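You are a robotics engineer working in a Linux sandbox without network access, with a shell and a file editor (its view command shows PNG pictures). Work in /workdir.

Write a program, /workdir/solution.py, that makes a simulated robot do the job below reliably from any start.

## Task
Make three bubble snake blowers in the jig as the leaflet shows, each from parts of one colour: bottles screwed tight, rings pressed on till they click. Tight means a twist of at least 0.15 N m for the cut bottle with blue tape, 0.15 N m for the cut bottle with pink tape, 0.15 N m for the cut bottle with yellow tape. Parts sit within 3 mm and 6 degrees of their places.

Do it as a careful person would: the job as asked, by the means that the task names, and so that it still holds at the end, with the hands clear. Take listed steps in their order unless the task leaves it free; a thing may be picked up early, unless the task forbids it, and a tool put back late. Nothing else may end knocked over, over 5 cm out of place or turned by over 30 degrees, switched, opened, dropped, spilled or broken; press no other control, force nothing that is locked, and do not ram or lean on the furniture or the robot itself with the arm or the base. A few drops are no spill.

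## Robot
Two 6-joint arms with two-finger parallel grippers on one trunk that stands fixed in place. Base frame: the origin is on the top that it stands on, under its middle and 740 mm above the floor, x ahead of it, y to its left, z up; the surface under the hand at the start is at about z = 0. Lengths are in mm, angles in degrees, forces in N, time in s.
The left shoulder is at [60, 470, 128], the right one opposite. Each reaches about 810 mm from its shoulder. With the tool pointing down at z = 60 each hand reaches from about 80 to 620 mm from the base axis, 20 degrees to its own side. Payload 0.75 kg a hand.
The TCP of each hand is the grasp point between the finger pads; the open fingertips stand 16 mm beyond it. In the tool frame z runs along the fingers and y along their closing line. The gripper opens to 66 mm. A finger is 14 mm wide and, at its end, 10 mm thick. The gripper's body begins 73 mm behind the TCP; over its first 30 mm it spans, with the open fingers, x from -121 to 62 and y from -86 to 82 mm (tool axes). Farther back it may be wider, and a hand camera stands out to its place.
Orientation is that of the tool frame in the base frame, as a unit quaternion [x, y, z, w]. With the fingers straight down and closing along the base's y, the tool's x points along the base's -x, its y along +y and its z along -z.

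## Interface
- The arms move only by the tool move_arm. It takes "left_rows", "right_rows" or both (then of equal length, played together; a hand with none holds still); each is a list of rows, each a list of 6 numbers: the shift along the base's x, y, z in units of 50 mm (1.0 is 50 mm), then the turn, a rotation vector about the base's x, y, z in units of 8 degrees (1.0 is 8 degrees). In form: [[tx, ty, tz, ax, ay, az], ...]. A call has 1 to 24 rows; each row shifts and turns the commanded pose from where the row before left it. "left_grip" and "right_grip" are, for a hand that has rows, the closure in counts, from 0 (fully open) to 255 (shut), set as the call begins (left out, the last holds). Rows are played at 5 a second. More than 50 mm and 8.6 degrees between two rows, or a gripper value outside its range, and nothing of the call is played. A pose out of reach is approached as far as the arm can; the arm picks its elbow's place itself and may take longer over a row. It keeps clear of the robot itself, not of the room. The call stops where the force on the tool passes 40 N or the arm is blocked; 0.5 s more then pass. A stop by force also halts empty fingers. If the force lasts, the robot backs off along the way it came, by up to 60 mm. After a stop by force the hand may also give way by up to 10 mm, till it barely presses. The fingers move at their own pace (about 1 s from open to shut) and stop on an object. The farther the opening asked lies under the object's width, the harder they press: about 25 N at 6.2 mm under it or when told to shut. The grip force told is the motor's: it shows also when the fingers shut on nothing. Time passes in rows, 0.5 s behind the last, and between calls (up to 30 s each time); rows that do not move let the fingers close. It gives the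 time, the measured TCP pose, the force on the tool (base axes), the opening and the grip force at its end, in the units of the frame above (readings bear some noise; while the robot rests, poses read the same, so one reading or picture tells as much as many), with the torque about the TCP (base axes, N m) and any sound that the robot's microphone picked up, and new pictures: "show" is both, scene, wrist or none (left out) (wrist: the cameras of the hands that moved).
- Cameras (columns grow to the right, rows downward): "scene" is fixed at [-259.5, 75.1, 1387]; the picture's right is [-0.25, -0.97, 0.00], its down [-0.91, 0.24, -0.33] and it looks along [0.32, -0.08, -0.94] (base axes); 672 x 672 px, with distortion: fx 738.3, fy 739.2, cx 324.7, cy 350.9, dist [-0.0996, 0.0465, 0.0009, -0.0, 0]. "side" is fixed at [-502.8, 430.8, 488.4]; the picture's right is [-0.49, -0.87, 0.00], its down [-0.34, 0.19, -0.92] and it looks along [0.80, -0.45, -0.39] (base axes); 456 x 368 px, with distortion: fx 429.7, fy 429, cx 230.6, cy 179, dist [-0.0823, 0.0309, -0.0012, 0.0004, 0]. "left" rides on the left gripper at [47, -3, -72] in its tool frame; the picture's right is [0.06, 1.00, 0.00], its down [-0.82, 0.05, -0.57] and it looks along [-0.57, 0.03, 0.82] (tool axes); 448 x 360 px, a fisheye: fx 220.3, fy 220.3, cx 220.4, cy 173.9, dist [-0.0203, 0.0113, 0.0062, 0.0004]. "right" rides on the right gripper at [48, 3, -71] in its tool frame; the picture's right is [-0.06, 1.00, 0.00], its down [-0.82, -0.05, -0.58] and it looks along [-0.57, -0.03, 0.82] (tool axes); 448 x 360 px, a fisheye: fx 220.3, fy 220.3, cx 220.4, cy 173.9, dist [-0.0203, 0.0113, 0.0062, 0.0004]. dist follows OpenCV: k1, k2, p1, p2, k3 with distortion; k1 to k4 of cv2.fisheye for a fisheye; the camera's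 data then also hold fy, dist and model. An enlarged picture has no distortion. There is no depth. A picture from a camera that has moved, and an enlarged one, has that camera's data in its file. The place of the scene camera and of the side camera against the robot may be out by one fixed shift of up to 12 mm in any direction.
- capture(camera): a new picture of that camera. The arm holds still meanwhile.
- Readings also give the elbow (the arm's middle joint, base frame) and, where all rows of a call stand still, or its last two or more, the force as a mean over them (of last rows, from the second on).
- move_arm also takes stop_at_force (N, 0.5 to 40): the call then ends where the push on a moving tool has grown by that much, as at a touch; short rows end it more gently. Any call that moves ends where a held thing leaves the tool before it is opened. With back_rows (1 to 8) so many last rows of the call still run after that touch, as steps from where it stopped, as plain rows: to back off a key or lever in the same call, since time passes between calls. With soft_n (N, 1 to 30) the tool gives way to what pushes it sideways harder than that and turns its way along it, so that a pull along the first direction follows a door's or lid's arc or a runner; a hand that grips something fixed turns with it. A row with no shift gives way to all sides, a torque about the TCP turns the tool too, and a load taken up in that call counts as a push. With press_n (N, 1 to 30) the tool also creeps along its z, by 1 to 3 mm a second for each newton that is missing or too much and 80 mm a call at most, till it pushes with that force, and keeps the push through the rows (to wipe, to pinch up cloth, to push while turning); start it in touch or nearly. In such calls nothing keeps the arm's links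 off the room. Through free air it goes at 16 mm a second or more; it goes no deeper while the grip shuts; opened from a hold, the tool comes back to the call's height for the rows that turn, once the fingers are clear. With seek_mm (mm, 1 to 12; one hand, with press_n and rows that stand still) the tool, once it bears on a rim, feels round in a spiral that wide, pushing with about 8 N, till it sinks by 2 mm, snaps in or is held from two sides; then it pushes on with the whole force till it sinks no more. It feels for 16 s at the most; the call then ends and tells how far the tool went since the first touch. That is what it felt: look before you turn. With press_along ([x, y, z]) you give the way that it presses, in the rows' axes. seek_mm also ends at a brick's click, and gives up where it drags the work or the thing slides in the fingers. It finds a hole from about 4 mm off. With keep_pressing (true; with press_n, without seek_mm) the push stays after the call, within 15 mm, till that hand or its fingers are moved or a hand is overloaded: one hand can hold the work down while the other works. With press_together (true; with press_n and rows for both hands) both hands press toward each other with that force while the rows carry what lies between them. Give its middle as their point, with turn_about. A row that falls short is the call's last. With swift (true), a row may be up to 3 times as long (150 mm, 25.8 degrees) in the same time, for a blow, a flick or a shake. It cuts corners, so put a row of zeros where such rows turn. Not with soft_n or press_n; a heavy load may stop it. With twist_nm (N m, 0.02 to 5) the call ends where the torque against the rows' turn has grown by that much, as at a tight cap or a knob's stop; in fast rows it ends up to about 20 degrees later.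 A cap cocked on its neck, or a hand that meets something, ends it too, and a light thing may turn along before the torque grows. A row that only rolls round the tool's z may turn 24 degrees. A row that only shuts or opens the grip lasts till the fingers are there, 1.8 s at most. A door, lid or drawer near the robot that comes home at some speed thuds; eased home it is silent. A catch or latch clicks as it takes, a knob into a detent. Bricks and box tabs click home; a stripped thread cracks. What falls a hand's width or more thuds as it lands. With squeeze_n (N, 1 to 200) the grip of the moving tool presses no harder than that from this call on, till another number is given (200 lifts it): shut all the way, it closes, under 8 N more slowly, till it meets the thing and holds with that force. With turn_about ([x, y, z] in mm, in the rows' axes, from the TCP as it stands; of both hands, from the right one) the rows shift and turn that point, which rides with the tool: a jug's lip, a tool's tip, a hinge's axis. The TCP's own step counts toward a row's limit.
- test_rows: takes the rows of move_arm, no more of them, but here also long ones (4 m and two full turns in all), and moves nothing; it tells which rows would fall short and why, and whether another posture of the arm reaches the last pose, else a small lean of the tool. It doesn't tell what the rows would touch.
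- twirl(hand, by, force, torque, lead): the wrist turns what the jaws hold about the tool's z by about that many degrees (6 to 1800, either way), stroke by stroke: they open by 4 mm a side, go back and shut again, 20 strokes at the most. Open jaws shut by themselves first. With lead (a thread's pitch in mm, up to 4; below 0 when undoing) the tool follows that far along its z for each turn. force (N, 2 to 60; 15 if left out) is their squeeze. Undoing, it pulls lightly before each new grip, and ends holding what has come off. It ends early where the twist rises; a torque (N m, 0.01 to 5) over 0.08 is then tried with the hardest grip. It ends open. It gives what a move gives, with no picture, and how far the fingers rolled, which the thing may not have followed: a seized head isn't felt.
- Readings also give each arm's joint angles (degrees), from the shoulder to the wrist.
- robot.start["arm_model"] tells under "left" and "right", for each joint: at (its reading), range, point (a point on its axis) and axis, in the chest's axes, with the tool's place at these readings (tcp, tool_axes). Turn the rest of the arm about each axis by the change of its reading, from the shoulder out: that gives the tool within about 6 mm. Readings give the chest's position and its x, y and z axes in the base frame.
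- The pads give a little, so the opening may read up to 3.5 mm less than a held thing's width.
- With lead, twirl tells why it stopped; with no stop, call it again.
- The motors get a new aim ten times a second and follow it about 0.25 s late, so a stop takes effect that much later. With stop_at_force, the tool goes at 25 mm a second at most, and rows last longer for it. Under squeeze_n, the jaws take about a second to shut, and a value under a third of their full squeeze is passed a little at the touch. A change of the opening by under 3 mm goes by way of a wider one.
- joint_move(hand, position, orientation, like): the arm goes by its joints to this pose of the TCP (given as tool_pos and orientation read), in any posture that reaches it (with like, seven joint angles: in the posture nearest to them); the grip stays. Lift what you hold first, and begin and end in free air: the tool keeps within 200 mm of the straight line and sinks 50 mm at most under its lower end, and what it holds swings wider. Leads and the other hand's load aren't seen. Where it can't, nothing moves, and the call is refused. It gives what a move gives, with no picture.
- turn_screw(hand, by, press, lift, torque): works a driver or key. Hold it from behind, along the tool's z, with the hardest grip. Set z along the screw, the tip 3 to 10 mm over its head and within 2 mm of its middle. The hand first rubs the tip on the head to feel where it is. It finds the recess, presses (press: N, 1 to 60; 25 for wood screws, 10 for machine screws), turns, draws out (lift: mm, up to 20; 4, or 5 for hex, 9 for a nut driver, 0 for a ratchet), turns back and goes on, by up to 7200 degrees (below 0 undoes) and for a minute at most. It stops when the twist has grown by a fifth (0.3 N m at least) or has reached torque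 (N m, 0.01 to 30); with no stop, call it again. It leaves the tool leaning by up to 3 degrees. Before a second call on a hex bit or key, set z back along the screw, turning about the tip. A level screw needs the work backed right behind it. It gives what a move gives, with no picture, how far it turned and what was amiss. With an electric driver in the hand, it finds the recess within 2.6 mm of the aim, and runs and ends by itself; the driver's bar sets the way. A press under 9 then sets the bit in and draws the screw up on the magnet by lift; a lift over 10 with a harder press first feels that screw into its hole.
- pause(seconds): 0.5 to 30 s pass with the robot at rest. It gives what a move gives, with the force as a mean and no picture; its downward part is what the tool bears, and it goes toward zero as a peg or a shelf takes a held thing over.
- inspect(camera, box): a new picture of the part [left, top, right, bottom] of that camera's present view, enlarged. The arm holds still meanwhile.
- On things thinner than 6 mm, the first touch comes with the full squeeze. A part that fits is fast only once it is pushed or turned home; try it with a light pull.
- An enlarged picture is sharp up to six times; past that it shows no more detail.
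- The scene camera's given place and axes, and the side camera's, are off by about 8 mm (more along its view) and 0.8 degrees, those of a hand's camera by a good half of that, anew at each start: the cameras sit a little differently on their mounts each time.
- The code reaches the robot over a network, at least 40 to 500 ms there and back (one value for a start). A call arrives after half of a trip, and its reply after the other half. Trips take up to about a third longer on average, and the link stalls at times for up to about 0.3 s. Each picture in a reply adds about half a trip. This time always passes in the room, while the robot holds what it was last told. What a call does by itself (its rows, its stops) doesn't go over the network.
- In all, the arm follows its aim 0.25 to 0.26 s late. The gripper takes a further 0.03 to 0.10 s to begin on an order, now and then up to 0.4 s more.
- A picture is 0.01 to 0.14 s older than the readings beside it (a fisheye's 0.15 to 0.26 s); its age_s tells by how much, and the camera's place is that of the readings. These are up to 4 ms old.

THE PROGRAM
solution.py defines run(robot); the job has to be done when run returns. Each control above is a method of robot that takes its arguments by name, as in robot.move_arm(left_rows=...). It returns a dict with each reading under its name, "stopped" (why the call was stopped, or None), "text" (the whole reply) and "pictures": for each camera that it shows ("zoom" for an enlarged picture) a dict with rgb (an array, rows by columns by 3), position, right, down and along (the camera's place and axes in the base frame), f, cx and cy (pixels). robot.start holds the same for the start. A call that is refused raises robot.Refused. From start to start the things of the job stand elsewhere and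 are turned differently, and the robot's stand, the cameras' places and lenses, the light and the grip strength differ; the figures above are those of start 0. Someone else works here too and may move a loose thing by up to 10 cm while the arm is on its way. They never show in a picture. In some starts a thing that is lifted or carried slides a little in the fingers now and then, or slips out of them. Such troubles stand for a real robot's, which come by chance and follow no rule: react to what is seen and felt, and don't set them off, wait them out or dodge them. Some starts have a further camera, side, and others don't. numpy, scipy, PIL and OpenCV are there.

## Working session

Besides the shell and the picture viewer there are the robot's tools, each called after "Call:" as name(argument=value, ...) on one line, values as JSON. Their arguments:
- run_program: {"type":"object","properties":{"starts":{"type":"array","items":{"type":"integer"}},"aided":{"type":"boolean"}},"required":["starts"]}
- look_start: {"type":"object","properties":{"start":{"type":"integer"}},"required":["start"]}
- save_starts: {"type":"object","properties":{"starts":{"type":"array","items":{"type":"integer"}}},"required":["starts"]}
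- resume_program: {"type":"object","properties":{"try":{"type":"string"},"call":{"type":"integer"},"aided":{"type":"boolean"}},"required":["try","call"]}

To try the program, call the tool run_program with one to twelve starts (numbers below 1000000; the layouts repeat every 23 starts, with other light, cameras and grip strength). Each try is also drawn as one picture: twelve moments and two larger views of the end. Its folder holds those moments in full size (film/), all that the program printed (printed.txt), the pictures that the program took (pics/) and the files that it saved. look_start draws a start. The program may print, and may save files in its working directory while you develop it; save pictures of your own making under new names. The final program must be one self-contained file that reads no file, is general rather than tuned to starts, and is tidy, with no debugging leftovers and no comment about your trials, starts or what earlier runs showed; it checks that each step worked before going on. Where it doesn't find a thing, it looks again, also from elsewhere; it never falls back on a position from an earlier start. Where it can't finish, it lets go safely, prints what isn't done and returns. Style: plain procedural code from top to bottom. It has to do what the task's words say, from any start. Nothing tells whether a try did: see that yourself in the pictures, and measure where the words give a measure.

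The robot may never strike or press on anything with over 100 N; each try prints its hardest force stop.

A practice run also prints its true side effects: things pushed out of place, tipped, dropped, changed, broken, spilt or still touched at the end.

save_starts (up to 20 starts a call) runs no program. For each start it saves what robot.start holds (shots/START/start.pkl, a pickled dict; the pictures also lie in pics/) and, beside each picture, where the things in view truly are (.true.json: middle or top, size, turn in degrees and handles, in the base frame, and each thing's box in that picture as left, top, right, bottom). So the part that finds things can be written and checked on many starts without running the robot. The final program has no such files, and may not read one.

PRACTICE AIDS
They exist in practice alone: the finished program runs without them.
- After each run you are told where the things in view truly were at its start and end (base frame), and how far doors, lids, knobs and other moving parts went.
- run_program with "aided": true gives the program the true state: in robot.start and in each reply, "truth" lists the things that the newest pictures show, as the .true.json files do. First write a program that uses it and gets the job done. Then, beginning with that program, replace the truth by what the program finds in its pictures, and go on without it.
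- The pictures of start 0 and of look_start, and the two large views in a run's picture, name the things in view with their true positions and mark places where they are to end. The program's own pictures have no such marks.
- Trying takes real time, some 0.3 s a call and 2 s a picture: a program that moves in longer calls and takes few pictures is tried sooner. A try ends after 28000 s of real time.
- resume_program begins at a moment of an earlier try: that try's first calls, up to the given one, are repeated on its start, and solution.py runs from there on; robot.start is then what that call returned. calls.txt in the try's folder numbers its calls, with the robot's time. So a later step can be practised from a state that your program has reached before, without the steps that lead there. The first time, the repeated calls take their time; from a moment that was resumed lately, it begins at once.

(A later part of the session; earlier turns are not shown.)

View /tmp/m.png

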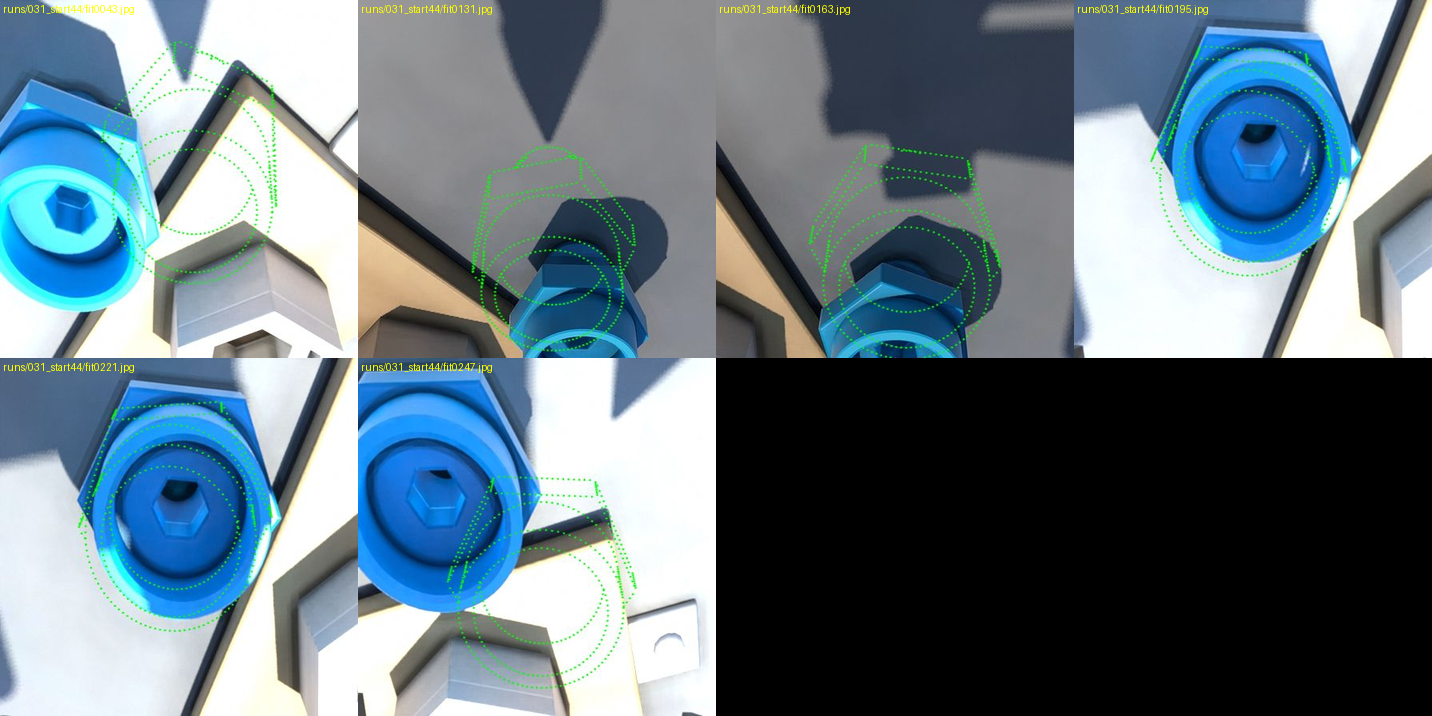

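```bash
cd /workdir && wc -l src/*.py dev/*.py && ls runs | tail -15
```

```text
   188 src/a_geometry.py
   166 src/b_shapes.py
   177 src/c_vision.py
   176 src/d_map.py
    51 src/e_find.py
    73 src/e_furniture.py
   314 src/f_motion.py
   202 src/g_plan.py
   102 src/h_survey.py
   362 src/i_skills.py
    83 src/j_job.py
    55 dev/base.py
    25 dev/cal1.py
    40 dev/cal2.py
    27 dev/cal3.py
    19 dev/crop.py
    13 dev/crop2.py
    18 dev/data.py
    76 dev/det.py
     4 dev/ed.py
    23 dev/exp.py
    98 dev/harness.py
    19 dev/ins.py
    15 dev/lag.py
    17 dev/lag2.py
    25 dev/map.py
    19 dev/ortho.py
     8 dev/ov.py
     9 dev/plot.py
    20 dev/reach.py
    14 dev/reach2.py
    31 dev/rib.py
    68 dev/shapefit.py
    23 dev/shapefit2.py
    31 dev/shapefit3.py
     8 dev/slides.py
  1894 dev/sol.py
    29 dev/t1.py
     9 dev/t10.py
    26 dev/t11.py
    10 dev/t12.py
    20 dev/t2.py
    10 dev/t3.py
    22 dev/t4.py
    11 dev/t5.py
    14 dev/t6.py
    18 dev/t7.py
    20 dev/t8.py
    13 dev/t9.py
    16 dev/trunk.py
   156 dev/vis.py
    22 dev/x1.py
    11 dev/x10.py
    14 dev/x11.py
    18 dev/x2.py
    17 dev/x3.py
    29 dev/x4.py
    17 dev/x5.py
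    10 dev/x6.py
    15 dev/x7.py
     9 dev/x8.py
    19 dev/x9.py
  5048 total
027_start38
027_start42
028_start26
029_start26
030_start26
031_start23
031_start25
031_start26
031_start28
031_start29
031_start31
031_start34
031_start36
031_start43
031_start44
```

```bash
cd /workdir && cat src/a_geometry.py src/b_shapes.py src/c_vision.py
```

```text
"""Assemble three bubble snake blowers in the jig.

The hand cameras survey the table, which also calibrates the arms. Every part is then
looked at closely, picked up, measured in the hand, put in its place and checked.
Lengths are in mm and angles in degrees. Poses are 4 x 4 matrices in the base frame; the
origin of a part lies on its axis at its lower end, as it sits in the finished blower.
"""
import itertools

import cv2
import numpy as np
from numpy.linalg import inv, norm
from scipy.optimize import least_squares
from scipy.sparse.csgraph import dijkstra
from scipy.spatial import ConvexHull, cKDTree
from scipy.spatial.transform import Rotation

# ---------------------------------------------------------------- poses and arms

SIDE = {'left': 1, 'right': -1}
UP = np.array([0., 0., 1.])
DOWN = np.diag([-1., 1., -1.])
SHOULDER = np.array([60., 470., 128.])
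UPPER_ARM = np.array([60., 0., 300.])
FOREARM, HAND = 300., 200.


def unit(v):
    v = np.asarray(v, float)
    return v / (norm(v, axis=-1, keepdims=True) + 1e-12)


def rot(vector):
    return cv2.Rodrigues(np.radians(np.asarray(vector, float)))[0]


def rotvec(R):
    return Rotation.from_matrix(R).as_rotvec(degrees=True)


def pose(R=np.eye(3), p=(0, 0, 0)):
    T = np.eye(4)
    T[:3, :3], T[:3, 3] = R, p
    return T


def shift(x=0., y=0., z=0.):
    return pose(p=(x, y, z))


def spin(angle):
    return pose(rot([0, 0, angle]))


def apply(T, points):
    return np.asarray(points, float) @ T[:3, :3].T + T[:3, 3]


def nudge(T, step, pivot):
    """T shifted by step[:3] and turned by step[3:] about the point pivot."""
    R = rot(step[3:])
    return pose(R @ T[:3, :3], R @ (T[:3, 3] - pivot) + pivot + step[:3])


def bearing(v):
    return np.degrees(np.arctan2(v[1], v[0]))


def lean(T):
    """The angle between a pose's z and the vertical."""
    return np.degrees(np.arccos(np.clip(T[2, 2], -1, 1)))


def levelled(T):
    return shift(*T[:3, 3]) @ spin(bearing(T[:3, 0]))


def pointing(p, heading=0., tilt=0.):
    """A tool pose at p: fingers down, then raised by tilt toward the heading."""
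    return pose(rot([0, 0, heading]) @ rot([0, -tilt, 0]) @ DOWN, p)


def links(hand, q):
    """The poses of the upper arm, the forearm and the tool at joint angles q."""
    s = SIDE[hand]
    upper = pose(rot([0, 0, -s * q[0]]) @ rot([0, q[1], 0]), SHOULDER * [1, s, 1])
    fore = upper @ pose(rot([0, q[2], 0]), UPPER_ARM)
    wrist = rot([0, 0, -s * q[3]]) @ rot([0, q[4], 0]) @ rot([0, 0, -s * q[5]])
    return upper, fore, fore @ pose(wrist, wrist[:, 2] * HAND + UP * FOREARM)


def forward(hand, q):
    return links(hand, q)[2]


def inverse(hand, T):
    """Joint angles for the tool pose T, or None where it is out of reach."""
    s, upper = SIDE[hand], norm(UPPER_ARM)
    w = T[:3, 3] - T[:3, 2] * HAND - SHOULDER * [1, s, 1]
    cos = (w @ w - upper ** 2 - FOREARM ** 2) / (2 * upper * FOREARM)
    if abs(cos) > 1:
        return None
    bend = np.arccos(cos)
    slope = np.arctan2(norm(w[:2]), w[2]) - np.arctan2(FOREARM * np.sin(bend), upper + FOREARM * cos)
    crook = np.arctan2(UPPER_ARM[0], UPPER_ARM[2])
    M = (rot([0, 0, bearing(w)]) @ rot([0, np.degrees(slope + bend), 0])).T @ T[:3, :3]
    return np.degrees([-s * np.arctan2(w[1], w[0]), slope - crook, bend + crook,
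                       -s * np.arctan2(M[1, 2], M[0, 2]), np.arccos(np.clip(M[2, 2], -1, 1)),
                       -s * np.arctan2(M[2, 1], -M[2, 0])])


def read_pose(reply, hand):
    R = Rotation.from_quat(reply[hand + '_orientation']).as_matrix()
    return pose(R, reply[hand + '_tool_pos'])


def read_joints(reply, hand):
    q = inverse(hand, read_pose(reply, hand))
    return np.delete(reply[hand + '_joint angles'], 2) if q is None else q


# ---------------------------------------------------------------- cameras

def view_of(picture):
    """A picture with its camera's pose as given (T) and nothing masked out (blind)."""
    axes = np.array([picture['right'], picture['down'], picture['along']], float).T
    T = pose(Rotation.from_matrix(axes).as_matrix(), picture['position'])
    return dict(picture, T=T, fy=picture.get('fy', picture['f']), cache={},
                blind=np.zeros(picture['rgb'].shape[:2], np.float32))


def fisheye(view, angle):
    return angle * np.polyval(np.r_[view['dist'][3::-1], 1], angle ** 2)


def project(view, points):
    X = (np.asarray(points, float) - view['T'][:3, 3]) @ view['T'][:3, :3]
    x, y, z = X[..., 0], X[..., 1], X[..., 2]
    if view.get('model') == 'fisheye':
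        r = np.hypot(x, y) + 1e-9
        gain = fisheye(view, np.arctan2(r, z)) / r
    else:
        gain = 1 / np.maximum(z, 1.)
        if view.get('dist') is not None:
            gain = gain * np.polyval([view['dist'][1], view['dist'][0], 1], (x * x + y * y) * gain ** 2)
    return np.stack([view['f'] * gain * x + view['cx'], view['fy'] * gain * y + view['cy']], -1)


def rays(view, pixels):
    xy = (np.asarray(pixels, float) - [view['cx'], view['cy']]) / [view['f'], view['fy']]
    r = norm(xy, axis=-1, keepdims=True) + 1e-9
    angle = np.arctan(r)
    if view.get('dist') is not None:
        angles = np.linspace(0, 1.5 if view['model'] == 'fisheye' else .9, 200)
        fan = apply(view['T'], 100 * np.c_[np.sin(angles), 0 * angles, np.cos(angles)])
        angle = np.interp(r, (project(view, fan)[:, 0] - view['cx']) / view['f'], angles)
    return np.concatenate([xy / r * np.sin(angle), np.cos(angle)], -1) @ view['T'][:3, :3].T


def eye_of(view):
    return view['T'][:3, 3]


def scale_at(view, point):
    """Pixels per mm."""
    return view['f'] / norm(point - eye_of(view))


def at_height(view, pixel, z):
    ray = rays(view, pixel)
    return eye_of(view) + ray * (z - eye_of(view)[2]) / min(ray[2], -1e-3)


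def mesh(*axes):
    return np.stack(np.meshgrid(*axes), -1).astype(float)


def sample(image, pixels, outside=0.):
    pixels = np.asarray(pixels, np.float32)
    flat = pixels.reshape(len(pixels), -1, 2)
    values = cv2.remap(image, flat, None, cv2.INTER_LINEAR, borderValue=(outside,) * 3)
    return values.reshape(pixels.shape[:-1] + image.shape[2:])


def shown(view, pixels):
    return sample(view['blind'], pixels, 1.) < .3


# ---------------------------------------------------------------- shapes: lists of convex solids

def circle(radius, z, count, x=0.):
    a = (np.arange(count) + .5) * 2 * np.pi / count
    return np.c_[x + radius * np.cos(a), radius * np.sin(a), np.full(count, float(z))]


def oblong(x0, x1, y0, y1, z):
    return [[x0, y0, z], [x1, y0, z], [x1, y1, z], [x0, y1, z]]


def prism(low, high, colour):
    """The solid between two polygons."""
    low, high = np.array(low, float), np.array(high, float)
    planes = np.unique(ConvexHull(np.vstack([low, high])).equations.round(6), axis=0)
    return dict(low=low, high=high, planes=planes, colour=colour, z=(low[0, 2], high[0, 2]))


def hexagon(z0, z1, apothem, colour, bore=0., x=0.):
    radius = apothem / np.cos(np.pi / 6)
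    solid = prism(circle(radius, z0, 6, x), circle(radius, z1, 6, x), colour)
    if bore:
        solid['hole'] = hexagon(z0, z1, bore, colour, x=x)
    return solid


def tube(z0, z1, radius, colour, top=None, bore=0., x=0.):
    """A round solid along z; top is its upper radius where that differs."""
    low, high = circle(radius, z0, 24, x), circle(top or radius, z1, 24, x)
    solid = prism(low, high, colour) if top else dict(low=low, high=high, colour=colour, z=(z0, z1))
    solid.update(radii=(radius, top or radius), axis=np.array([x, 0., 0.]))
    if bore:
        solid['hole'] = tube(z0, z1, bore, colour, x=x)
    return solid


def shape_of(kind, colour):
    """What can be seen of a part: of a clear bottle, only its tape and its collar."""
    if kind == 'mouthpiece':
        return [tube(0, 1.4, 11.2, colour), tube(1.4, 5.9, 11.2, colour, top=8.6), tube(5.9, 20, 8.6, colour),
                hexagon(20, 29.7, 19, colour), tube(29.7, 43.8, 17.7, colour, bore=14.4)]
    if kind == 'valve':
        return [tube(0, 1.5, 12.87, colour), tube(1.5, 23.3, 7.38, colour), tube(23.3, 25.3, 7.38, colour, top=5)]
    if kind == 'bottle':
        return [dict(tube(58.8, 79.3, 24.1, colour, bore=23.7), clear=True), tube(17.5, 19.5, 14.5, 'collar', bore=12)]
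    if kind == 'hood':
        return [tube(0, 22, 27.5, colour, top=26.2)]
    return [tube(0, 11, 29.5, 'glossy ' + colour, bore=27), tube(11, 13.8, 29.5, 'glossy ' + colour, bore=22)]


def finger_shape(width, whole=False):
    """The fingers in the tool frame: their tips, or all that the hand camera sees of them."""
    levels = [(16, 5.2, 0, .1), (-22, 13.4, 1, 14.4)] + [(-53, 28, 2, 27), (-73, 28, 2, 30)] * whole
    shape = []
    for s in (1, -1):
        cuts = [oblong(3.3 - x, 3.3 + x, s * (width / 2 + inner), s * (width / 2 + outer), z)
                for z, x, inner, outer in levels]
        shape += [prism(low, high, 'black') for low, high in zip(cuts[1:], cuts)]
    return shape


def board(length, width, height):
    return prism(*(oblong(-length / 2, length / 2, -width / 2, width / 2, z) for z in (0, height)), 'wood')


def socket_at(x):
    return [hexagon(12, 32.6, 25.1, 'white', 12.8, x), hexagon(32.6, 41.2, 25.1, 'white', 19.85, x)]


RIBS = [tube(z, z, 23.4, 'rib') for z in np.arange(52.5, 110, 7.6)] + [tube(116, 116, 23.85, 'rib')]  # a bottle's pale lines
SOCKETS = {'blue': 105., 'pink': 0., 'yellow': -105.}  # along the jig's x, which points to the left
SOCKET = socket_at(0)
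JIG = sum(map(socket_at, SOCKETS.values()), [board(310, 83.6, 12)])
PEG_BOARD = [board(250, 70, 14)] + [tube(14, 34, 8, 'wood', x=x) for x in (-85, 0, 85)]
LEAFLET = [prism(oblong(0, 190, -210, 210, 4), oblong(125.5, 128, -210, 210, 273), 'paper')]


def middle_of(shape):
    """The middle of a shape and half its greatest extent."""
    corners = np.vstack([solid[end] for solid in shape for end in ('low', 'high')])
    return (corners.min(0) + corners.max(0)) / 2, np.ptp(corners, axis=0).max() / 2


def crossing(solid, origin, D, grow):
    """Where the rays origin + t * D enter and leave a solid."""
    if 'planes' in solid:
        normals, offsets = solid['planes'][:, :3], solid['planes'][:, 3]
        along = D @ normals.T + 1e-12
        t = (grow - offsets - normals @ origin) / along
        return np.where(along < 0, t, -np.inf).max(1), np.where(along > 0, t, np.inf).min(1)
    o = origin - solid['axis']
    a = D[:, 0] ** 2 + D[:, 1] ** 2 + 1e-9
    b = D[:, :2] @ o[:2] / a
    square = b * b - (o[:2] @ o[:2] - (solid['radii'][0] + grow) ** 2) / a
    half = np.where(square > 0, np.sqrt(np.abs(square)), -1e6)
    ends = (np.add(solid['z'], [-grow, grow]) - o[2])[:, None] / (D[:, 2] + 1e-12)
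    return np.maximum(-b - half, ends.min(0)), np.minimum(-b + half, ends.max(0))


def first_hit(shape, eye, points, grow=0.):
    """Where the rays from eye through points (t = 1) first meet a shape, and on which solid."""
    hits = []
    for solid in shape:
        enter, leave = crossing(solid, eye, points - eye, grow)
        if 'hole' in solid:
            a, b = crossing(solid['hole'], eye, points - eye, abs(grow) + .01)
            enter = np.where((a <= enter) & (enter < b), b, enter)
        hits.append(np.where((enter < leave) & (leave > 0), enter, np.inf))
    t = np.min(hits, axis=0)
    return t, np.where(np.isinf(t), -1, np.argmin(hits, axis=0))


def along_lines(A, B, step):
    """Points on the lines from A to B, and the direction at each."""
    counts = (norm(B - A, axis=1) / step).astype(int)
    i = np.repeat(np.arange(len(A)), counts)
    t = (np.arange(len(i)) - np.repeat(np.cumsum(counts) - counts, counts) + 1) / (counts[i] + 1)
    return A[i] + t[:, None] * (B - A)[i], unit(B - A)[i]


def edges_of(solid, eye, step):
    """Points and directions along a solid's edges, and along its outline as seen from eye."""
    edges = []
    for part in [solid] + ([solid['hole']] if 'hole' in solid else []):
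        if 'radii' in part:
            for radius, z in zip(part['radii'], part['z']):
                points = circle(radius, z, int(2 * np.pi * radius / step) + 4)
                edges.append((points + part['axis'], unit(np.cross(UP, points))))
        else:
            edges += [along_lines(part[end], np.roll(part[end], 1, 0), step) for end in ('low', 'high')]
    if 'radii' not in solid:
        return edges + [along_lines(solid['low'], solid['high'], step)]
    (r0, r1), (z0, z1), e = solid['radii'], solid['z'], eye - solid['axis']
    cos = (r0 + (r1 - r0) * (e[2] - z0) / (z1 - z0)) / (norm(e[:2]) + 1e-9)
    if abs(cos) < 1:
        a = np.arctan2(e[1], e[0]) + np.array([-1, 1]) * np.arccos(cos)
        out = np.c_[np.cos(a), np.sin(a), 0 * a]
        edges.append(along_lines(solid['axis'] + out * r0 + UP * z0, solid['axis'] + out * r1 + UP * z1, step))
    return edges


def visible_edges(shape, eye, step):
    """Edge points, their normals, the colour on either side, and which side is a top face."""
    ribs = [circle(solid['radii'][0], solid['z'][0], 70) for solid in shape if solid['colour'] == 'rib']
    if ribs:
        P = np.vstack(ribs)
        lines = P, unit(np.cross(np.cross(UP, P), P - eye)), np.full((len(P), 2), 'rib'), np.zeros(len(P))
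        return tuple(map(np.concatenate, zip(lines, visible_edges(shape[:-len(ribs)], eye, step))))
    P, D = map(np.vstack, zip(*(edge for solid in shape for edge in edges_of(solid, eye, step))))
    keep = (first_hit(shape, eye, P, -.3)[0] - 1) * norm(P - eye, axis=1) > -2.5
    P, D = P[keep], D[keep]
    N = unit(np.cross(D, P - eye))
    names = np.array([solid['colour'] for solid in shape] + [''])
    tops = np.array([solid['z'][1] for solid in shape] + [np.inf])
    depth, colours, top = [], [], []
    for beside in (P + .6 * N, P - .6 * N):
        t, index = first_hit(shape, eye, beside)
        t = np.minimum(t, 9)
        depth.append((t - 1) * norm(P - eye, axis=1))
        colours.append(names[index])
        top.append((np.abs(eye[2] + t * (beside[:, 2] - eye[2]) - tops[index]) < .02) & (np.abs(depth[-1]) < 4))
    seam = (colours[0] == colours[1]) & (top[0] == top[1]) & (np.abs(D[:, 2]) < .5) & (np.abs(depth[0] - depth[1]) < 3)
    keep = (np.maximum(*depth) > -1.5) & ~seam & ((colours[0] != '') | (colours[1] != ''))
    return P[keep], N[keep], np.stack(colours, 1)[keep], (1. * top[0] - top[1])[keep]


# ---------------------------------------------------------------- seeing

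# hue, its tolerance and the least strength of a patch of that colour
COLOURS = {'blue': (200, 14, .25), 'pink': (-29, 24, .2), 'yellow': (49, 11, .22),
           'orange': (16, 9, .35), 'wood': (33, 11, .15)}


def blurred(view, sigma):
    if sigma not in view['cache']:
        view['cache'][sigma] = cv2.GaussianBlur(view['rgb'].astype(np.float32), (0, 0), sigma)
    return view['cache'][sigma]


def standing_out(image, size):
    """How much brighter each pixel is than its surroundings, for features under size pixels wide."""
    return cv2.morphologyEx(image, cv2.MORPH_TOPHAT, np.ones((int(size) | 1,) * 2))


def likeness(view, colour):
    """How strongly each pixel has the colour; for a glossy colour, glare counts too."""
    if colour not in view['cache']:
        h, s, v = cv2.split(cv2.cvtColor(blurred(view, .6) / 255, cv2.COLOR_RGB2HSV))
        if colour == 'black':
            like = 2 * np.clip(.45 - v, 0, 1)
        elif colour == 'collar':
            like = 1.5 * standing_out(v * (1 - s), view['f'] / 25) / (v * (1 - s) + .2)
        elif colour.startswith('glossy'):
            glare = np.clip((v - .72) / .15, 0, 1) * np.clip(standing_out(v, view['f'] / 10) / .15, 0, 1)
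            hue = COLOURS[colour.split()[1]][0]
            tinted = np.exp(-(np.minimum(np.abs((h - hue + 180) % 360 - 180), 1500 * s) / 35) ** 4)
            like = np.maximum(likeness(view, colour.split()[1]), .45 * glare * tinted)
        else:
            hue, tolerance, _ = COLOURS[colour]
            like = s * v / (v + .06) * np.exp(-(((h - hue + 180) % 360 - 180) / tolerance) ** 4 / 2)
        view['cache'][colour] = like.astype(np.float32)
    return view['cache'][colour]


def silhouette(view, shape, T, corner, size, step=1):
    """A shape drawn into a window of the view; what shows through a clear wall counts half."""
    def filled(points):
        pixels = np.clip((project(view, apply(T, points)) - corner) / step, -3000, 3000)
        polygon = cv2.convexHull(np.round(pixels * 16).astype(np.int32))
        return cv2.fillConvexPoly(np.zeros(size[::-1], np.uint8), polygon, 1, shift=4)

    height = (eye_of(view) - T[:3, 3]) @ T[:3, 2]
    image = np.zeros(size[::-1], np.float32)
    for solid in shape:
        body = filled(np.vstack([solid['low'], solid['high']])).astype(np.float32)
        if 'hole' in solid and not solid['z'][0] < height < solid['z'][1]:
            ends = filled(solid['hole']['low']), filled(solid['hole']['high'])
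            body *= 1 - ends[0] * ends[1]
            if solid.get('clear'):
                body *= 1 - .5 * ends[int(height > solid['z'][0])]
        image = np.maximum(image, body)
    return image


def mask_out(view, shape, T, margin=2):
    """Mark the pixels that a shape covers as blind."""
    height, width = view['blind'].shape
    eye = apply(inv(T), eye_of(view))
    D = rays(view, mesh(np.arange(1, width + 2, 3), np.arange(1, height + 2, 3))) @ T[:3, :3]
    hit = np.isfinite(first_hit(shape, eye, eye + 100 * D.reshape(-1, 3), margin / 2)[0])
    mask = cv2.resize(hit.reshape(D.shape[:2]).astype(np.float32), None, fx=3, fy=3)
    view['blind'] = np.maximum(view['blind'], mask[:height, :width])


def overlap(view, shape, T, slide=0):
    """How well a shape's colour fills its silhouette, from 0 to 1, at the best of the picture shifts
    up to slide pixels. Also gives that shift and the share of the silhouette that is in sight."""
    colour = shape[0]['colour']
    shape = [solid for solid in shape if solid['colour'] == colour]
    middle, extent = middle_of(shape)
    middle = apply(T, middle)
    centre = np.round(project(view, middle))
    radius = np.abs(project(view, middle + 1.4 * extent * np.vstack([np.eye(3), -np.eye(3)])) - centre).max() + 4
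    if radius > 600 or (middle - eye_of(view)) @ view['T'][:3, 2] < 20:
        return 0., np.zeros(2), 0.
    step = 1 + int(radius) // 40
    half, slide = int(radius / step), int(slide / step)
    drawn = silhouette(view, shape, T, centre - half * step, (2 * half + 1, 2 * half + 1), step)
    near = cv2.dilate(np.ceil(drawn), np.ones((7, 7)))
    offsets = np.arange(-half - slide, half + slide + 1) * step
    pixels = centre + mesh(offsets, offsets)
    least = COLOURS[colour.split()[-1]][2]
    seen = shown(view, pixels).astype(np.float32)
    found = np.clip(sample(likeness(view, colour), pixels) / least * .6 - .3, 0, 1).astype(np.float32) * seen
    both, around, sight = (cv2.matchTemplate(a, b, cv2.TM_CCORR)
                           for a, b in ((found, drawn), (found ** 2, near), (seen, drawn ** 2)))
    total = (drawn ** 2).sum() + 1e-6
    match = both ** 2 / (np.maximum(sight, .6 * total) * (around + .01 * total))
    row, column = np.unravel_index(match.argmax(), match.shape)
    return float(match[row, column]), np.array([column - slide, row - slide]) * step, sight[row, column] / total


def edge_peaks(view, pixels, normals, offsets, colours, top):
    """Strength and place of the picture's edges along each normal, favouring the expected colours."""
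    step = offsets[1] - offsets[0]
    line = pixels[:, None] + normals[:, None] * offsets[:, None]
    image = blurred(view, round(float(np.clip(.6 * step, .6, 2)), 1))
    a, b = (sample(image, line + k * normals[:, None] * max(.7, .7 * step)) for k in (1, -1))
    light = (a - b).mean(-1)
    strength = np.sqrt((light ** 2 + 2 * ((a - b - light[..., None]) ** 2).sum(-1)) / ((a + b).mean(-1) / 2 + 20))
    rib = colours[:, 0] == 'rib'
    if rib.any():
        image = blurred(view, round(float(np.clip(.6 * step, 1.4, 2)), 1))
        a, middle, b = (sample(image, line[rib] + k * normals[rib, None] * max(4, 1.2 * step)).min(-1) for k in (1, 0, -1))
        strength[rib] = np.maximum(middle - (a + b) / 2 - .3 * np.abs(a - b), 0) / np.sqrt(middle + 20)
    before, after = np.roll(strength, 1, 1), np.roll(strength, -1, 1)
    peak = (strength >= before) & (strength > after)
    peak[:, [0, -1]] = False
    places = offsets + step * np.clip((before - after) / (2 * (before + after - 2 * strength) - 1e-9), -.5, .5)
    border = (colours[:, 0] != colours[:, 1]) & ~np.isin(colours, ['', 'white', 'paper']).all(1)
    top = top[:, None]
    gate = np.where(border[:, None], 0, np.where(rib[:, None] | (top * light > 0), 1, np.where(top == 0, .3, .12)))
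    for colour in set(colours.ravel()) - {'', 'white', 'paper', 'rib'}:
        a, b = (sample(likeness(view, colour), line + k * normals[:, None] * max(1.8, 1.3 * step)) for k in (1, -1))
        A, B = (colours == colour).T[:, :, None]
        least = .5 * np.clip(np.minimum(a, b) / .15 - .5, .04, 1) if colour.startswith('glossy') else .02
        contrast = np.clip((2 * A - 1) * (a - b) / (np.maximum(a, b) + .12) * 1.7, least, 1)
        gate = np.where(A & B, gate * .6 * np.clip(np.minimum(a, b) / .15, 0, 1), np.maximum(gate, (A ^ B) * contrast))
    return strength ** 2 / (strength ** 2 + 1) * peak * gate, places, border | rib


def edge_terms(view, edges, T, pivot, sigma, hidden):
    """For the edge points in sight: how a step of the pose moves them, and the edges found near them."""
    X = apply(T, edges[0])
    pixels = project(view, X)
    ok = shown(view, pixels) & ((X - eye_of(view)) @ view['T'][:3, 2] > 10)
    if hidden:
        ok &= ~hidden(view, X)
    if ok.sum() < 12:
        return None
    X, pixels, N = X[ok], pixels[ok], edges[1][ok] @ T[:3, :3].T
    G = np.stack([project(view, X + .05 * axis) - pixels for axis in np.eye(3)], -1) / .05
    tangents = unit(np.einsum('nij,nj->ni', G, np.cross(N, unit(X - eye_of(view)))))
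    normals = tangents[:, ::-1] * [1, -1]
    normals *= np.sign(np.einsum('ni,nij,nj->n', normals, G, N))[:, None]
    gradient = np.einsum('ni,nij->nj', normals, G)
    offsets = np.arange(-12, 13) * max(.5, sigma / 4)
    strength, places, border = edge_peaks(view, pixels, normals, offsets, edges[2][ok], edges[3][ok])
    return np.c_[gradient, np.radians(np.cross(X - pivot, gradient))] / sigma, strength, places / sigma, border


def fit(views, shape, prior, spread, reach, hidden=None):
    """Fit a shape's edges to the views, looking up to reach mm away from the prior pose.

    spread: how far the prior may be off (three shifts, three turns), or its covariance.
    Gives the pose and how much of its outline was found, from 0 to 1."""
    middle, extent = middle_of(shape)
    stiffness = inv(spread if np.ndim(spread) == 2 else np.diag(np.square(spread)))
    scales = [scale_at(view, apply(prior, middle)) for view in views]
    rounds = 2 + max(0, int(np.ceil(np.log(reach * max(scales) / 1.3) / np.log(1.6))))
    T, known, support = prior, {}, 0.
    for level in range(rounds):
        pivot, terms = apply(T, middle), []
        for i, (view, scale) in enumerate(zip(views, scales)):
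            eye = apply(inv(T), eye_of(view))
            if i not in known or norm(eye - known[i][0]) > .03 * norm(eye):
                known[i] = eye, visible_edges(shape, eye, np.clip(2.5 / scale, extent / 50, extent / 8))
            terms.append(edge_terms(view, known[i][1], T, pivot, max(.5, reach * scale / 2 / 1.6 ** level), hidden))
        if not any(terms):
            return T, 0.
        J, strength, places, border = map(np.concatenate, zip(*filter(None, terms)))
        off = np.r_[pivot - apply(prior, middle), rotvec(T[:3, :3] @ prior[:3, :3].T)]
        step = np.zeros(6)
        for _ in range(6):
            weights = strength * np.exp(-(places - (J @ step)[:, None]) ** 2 / 4.5)
            total = weights.sum(1)
            A = J.T * total / (total + .25) / 6
            step = np.linalg.solve(A @ J + stiffness, A @ ((weights * places).sum(1) / (total + 1e-9)) - stiffness @ off)
        found = np.minimum(total, 1)[border if border.any() else slice(None)]
        T, support = nudge(T, step, pivot), float(found.sum() / max(len(found), 40))
    return T, support
```

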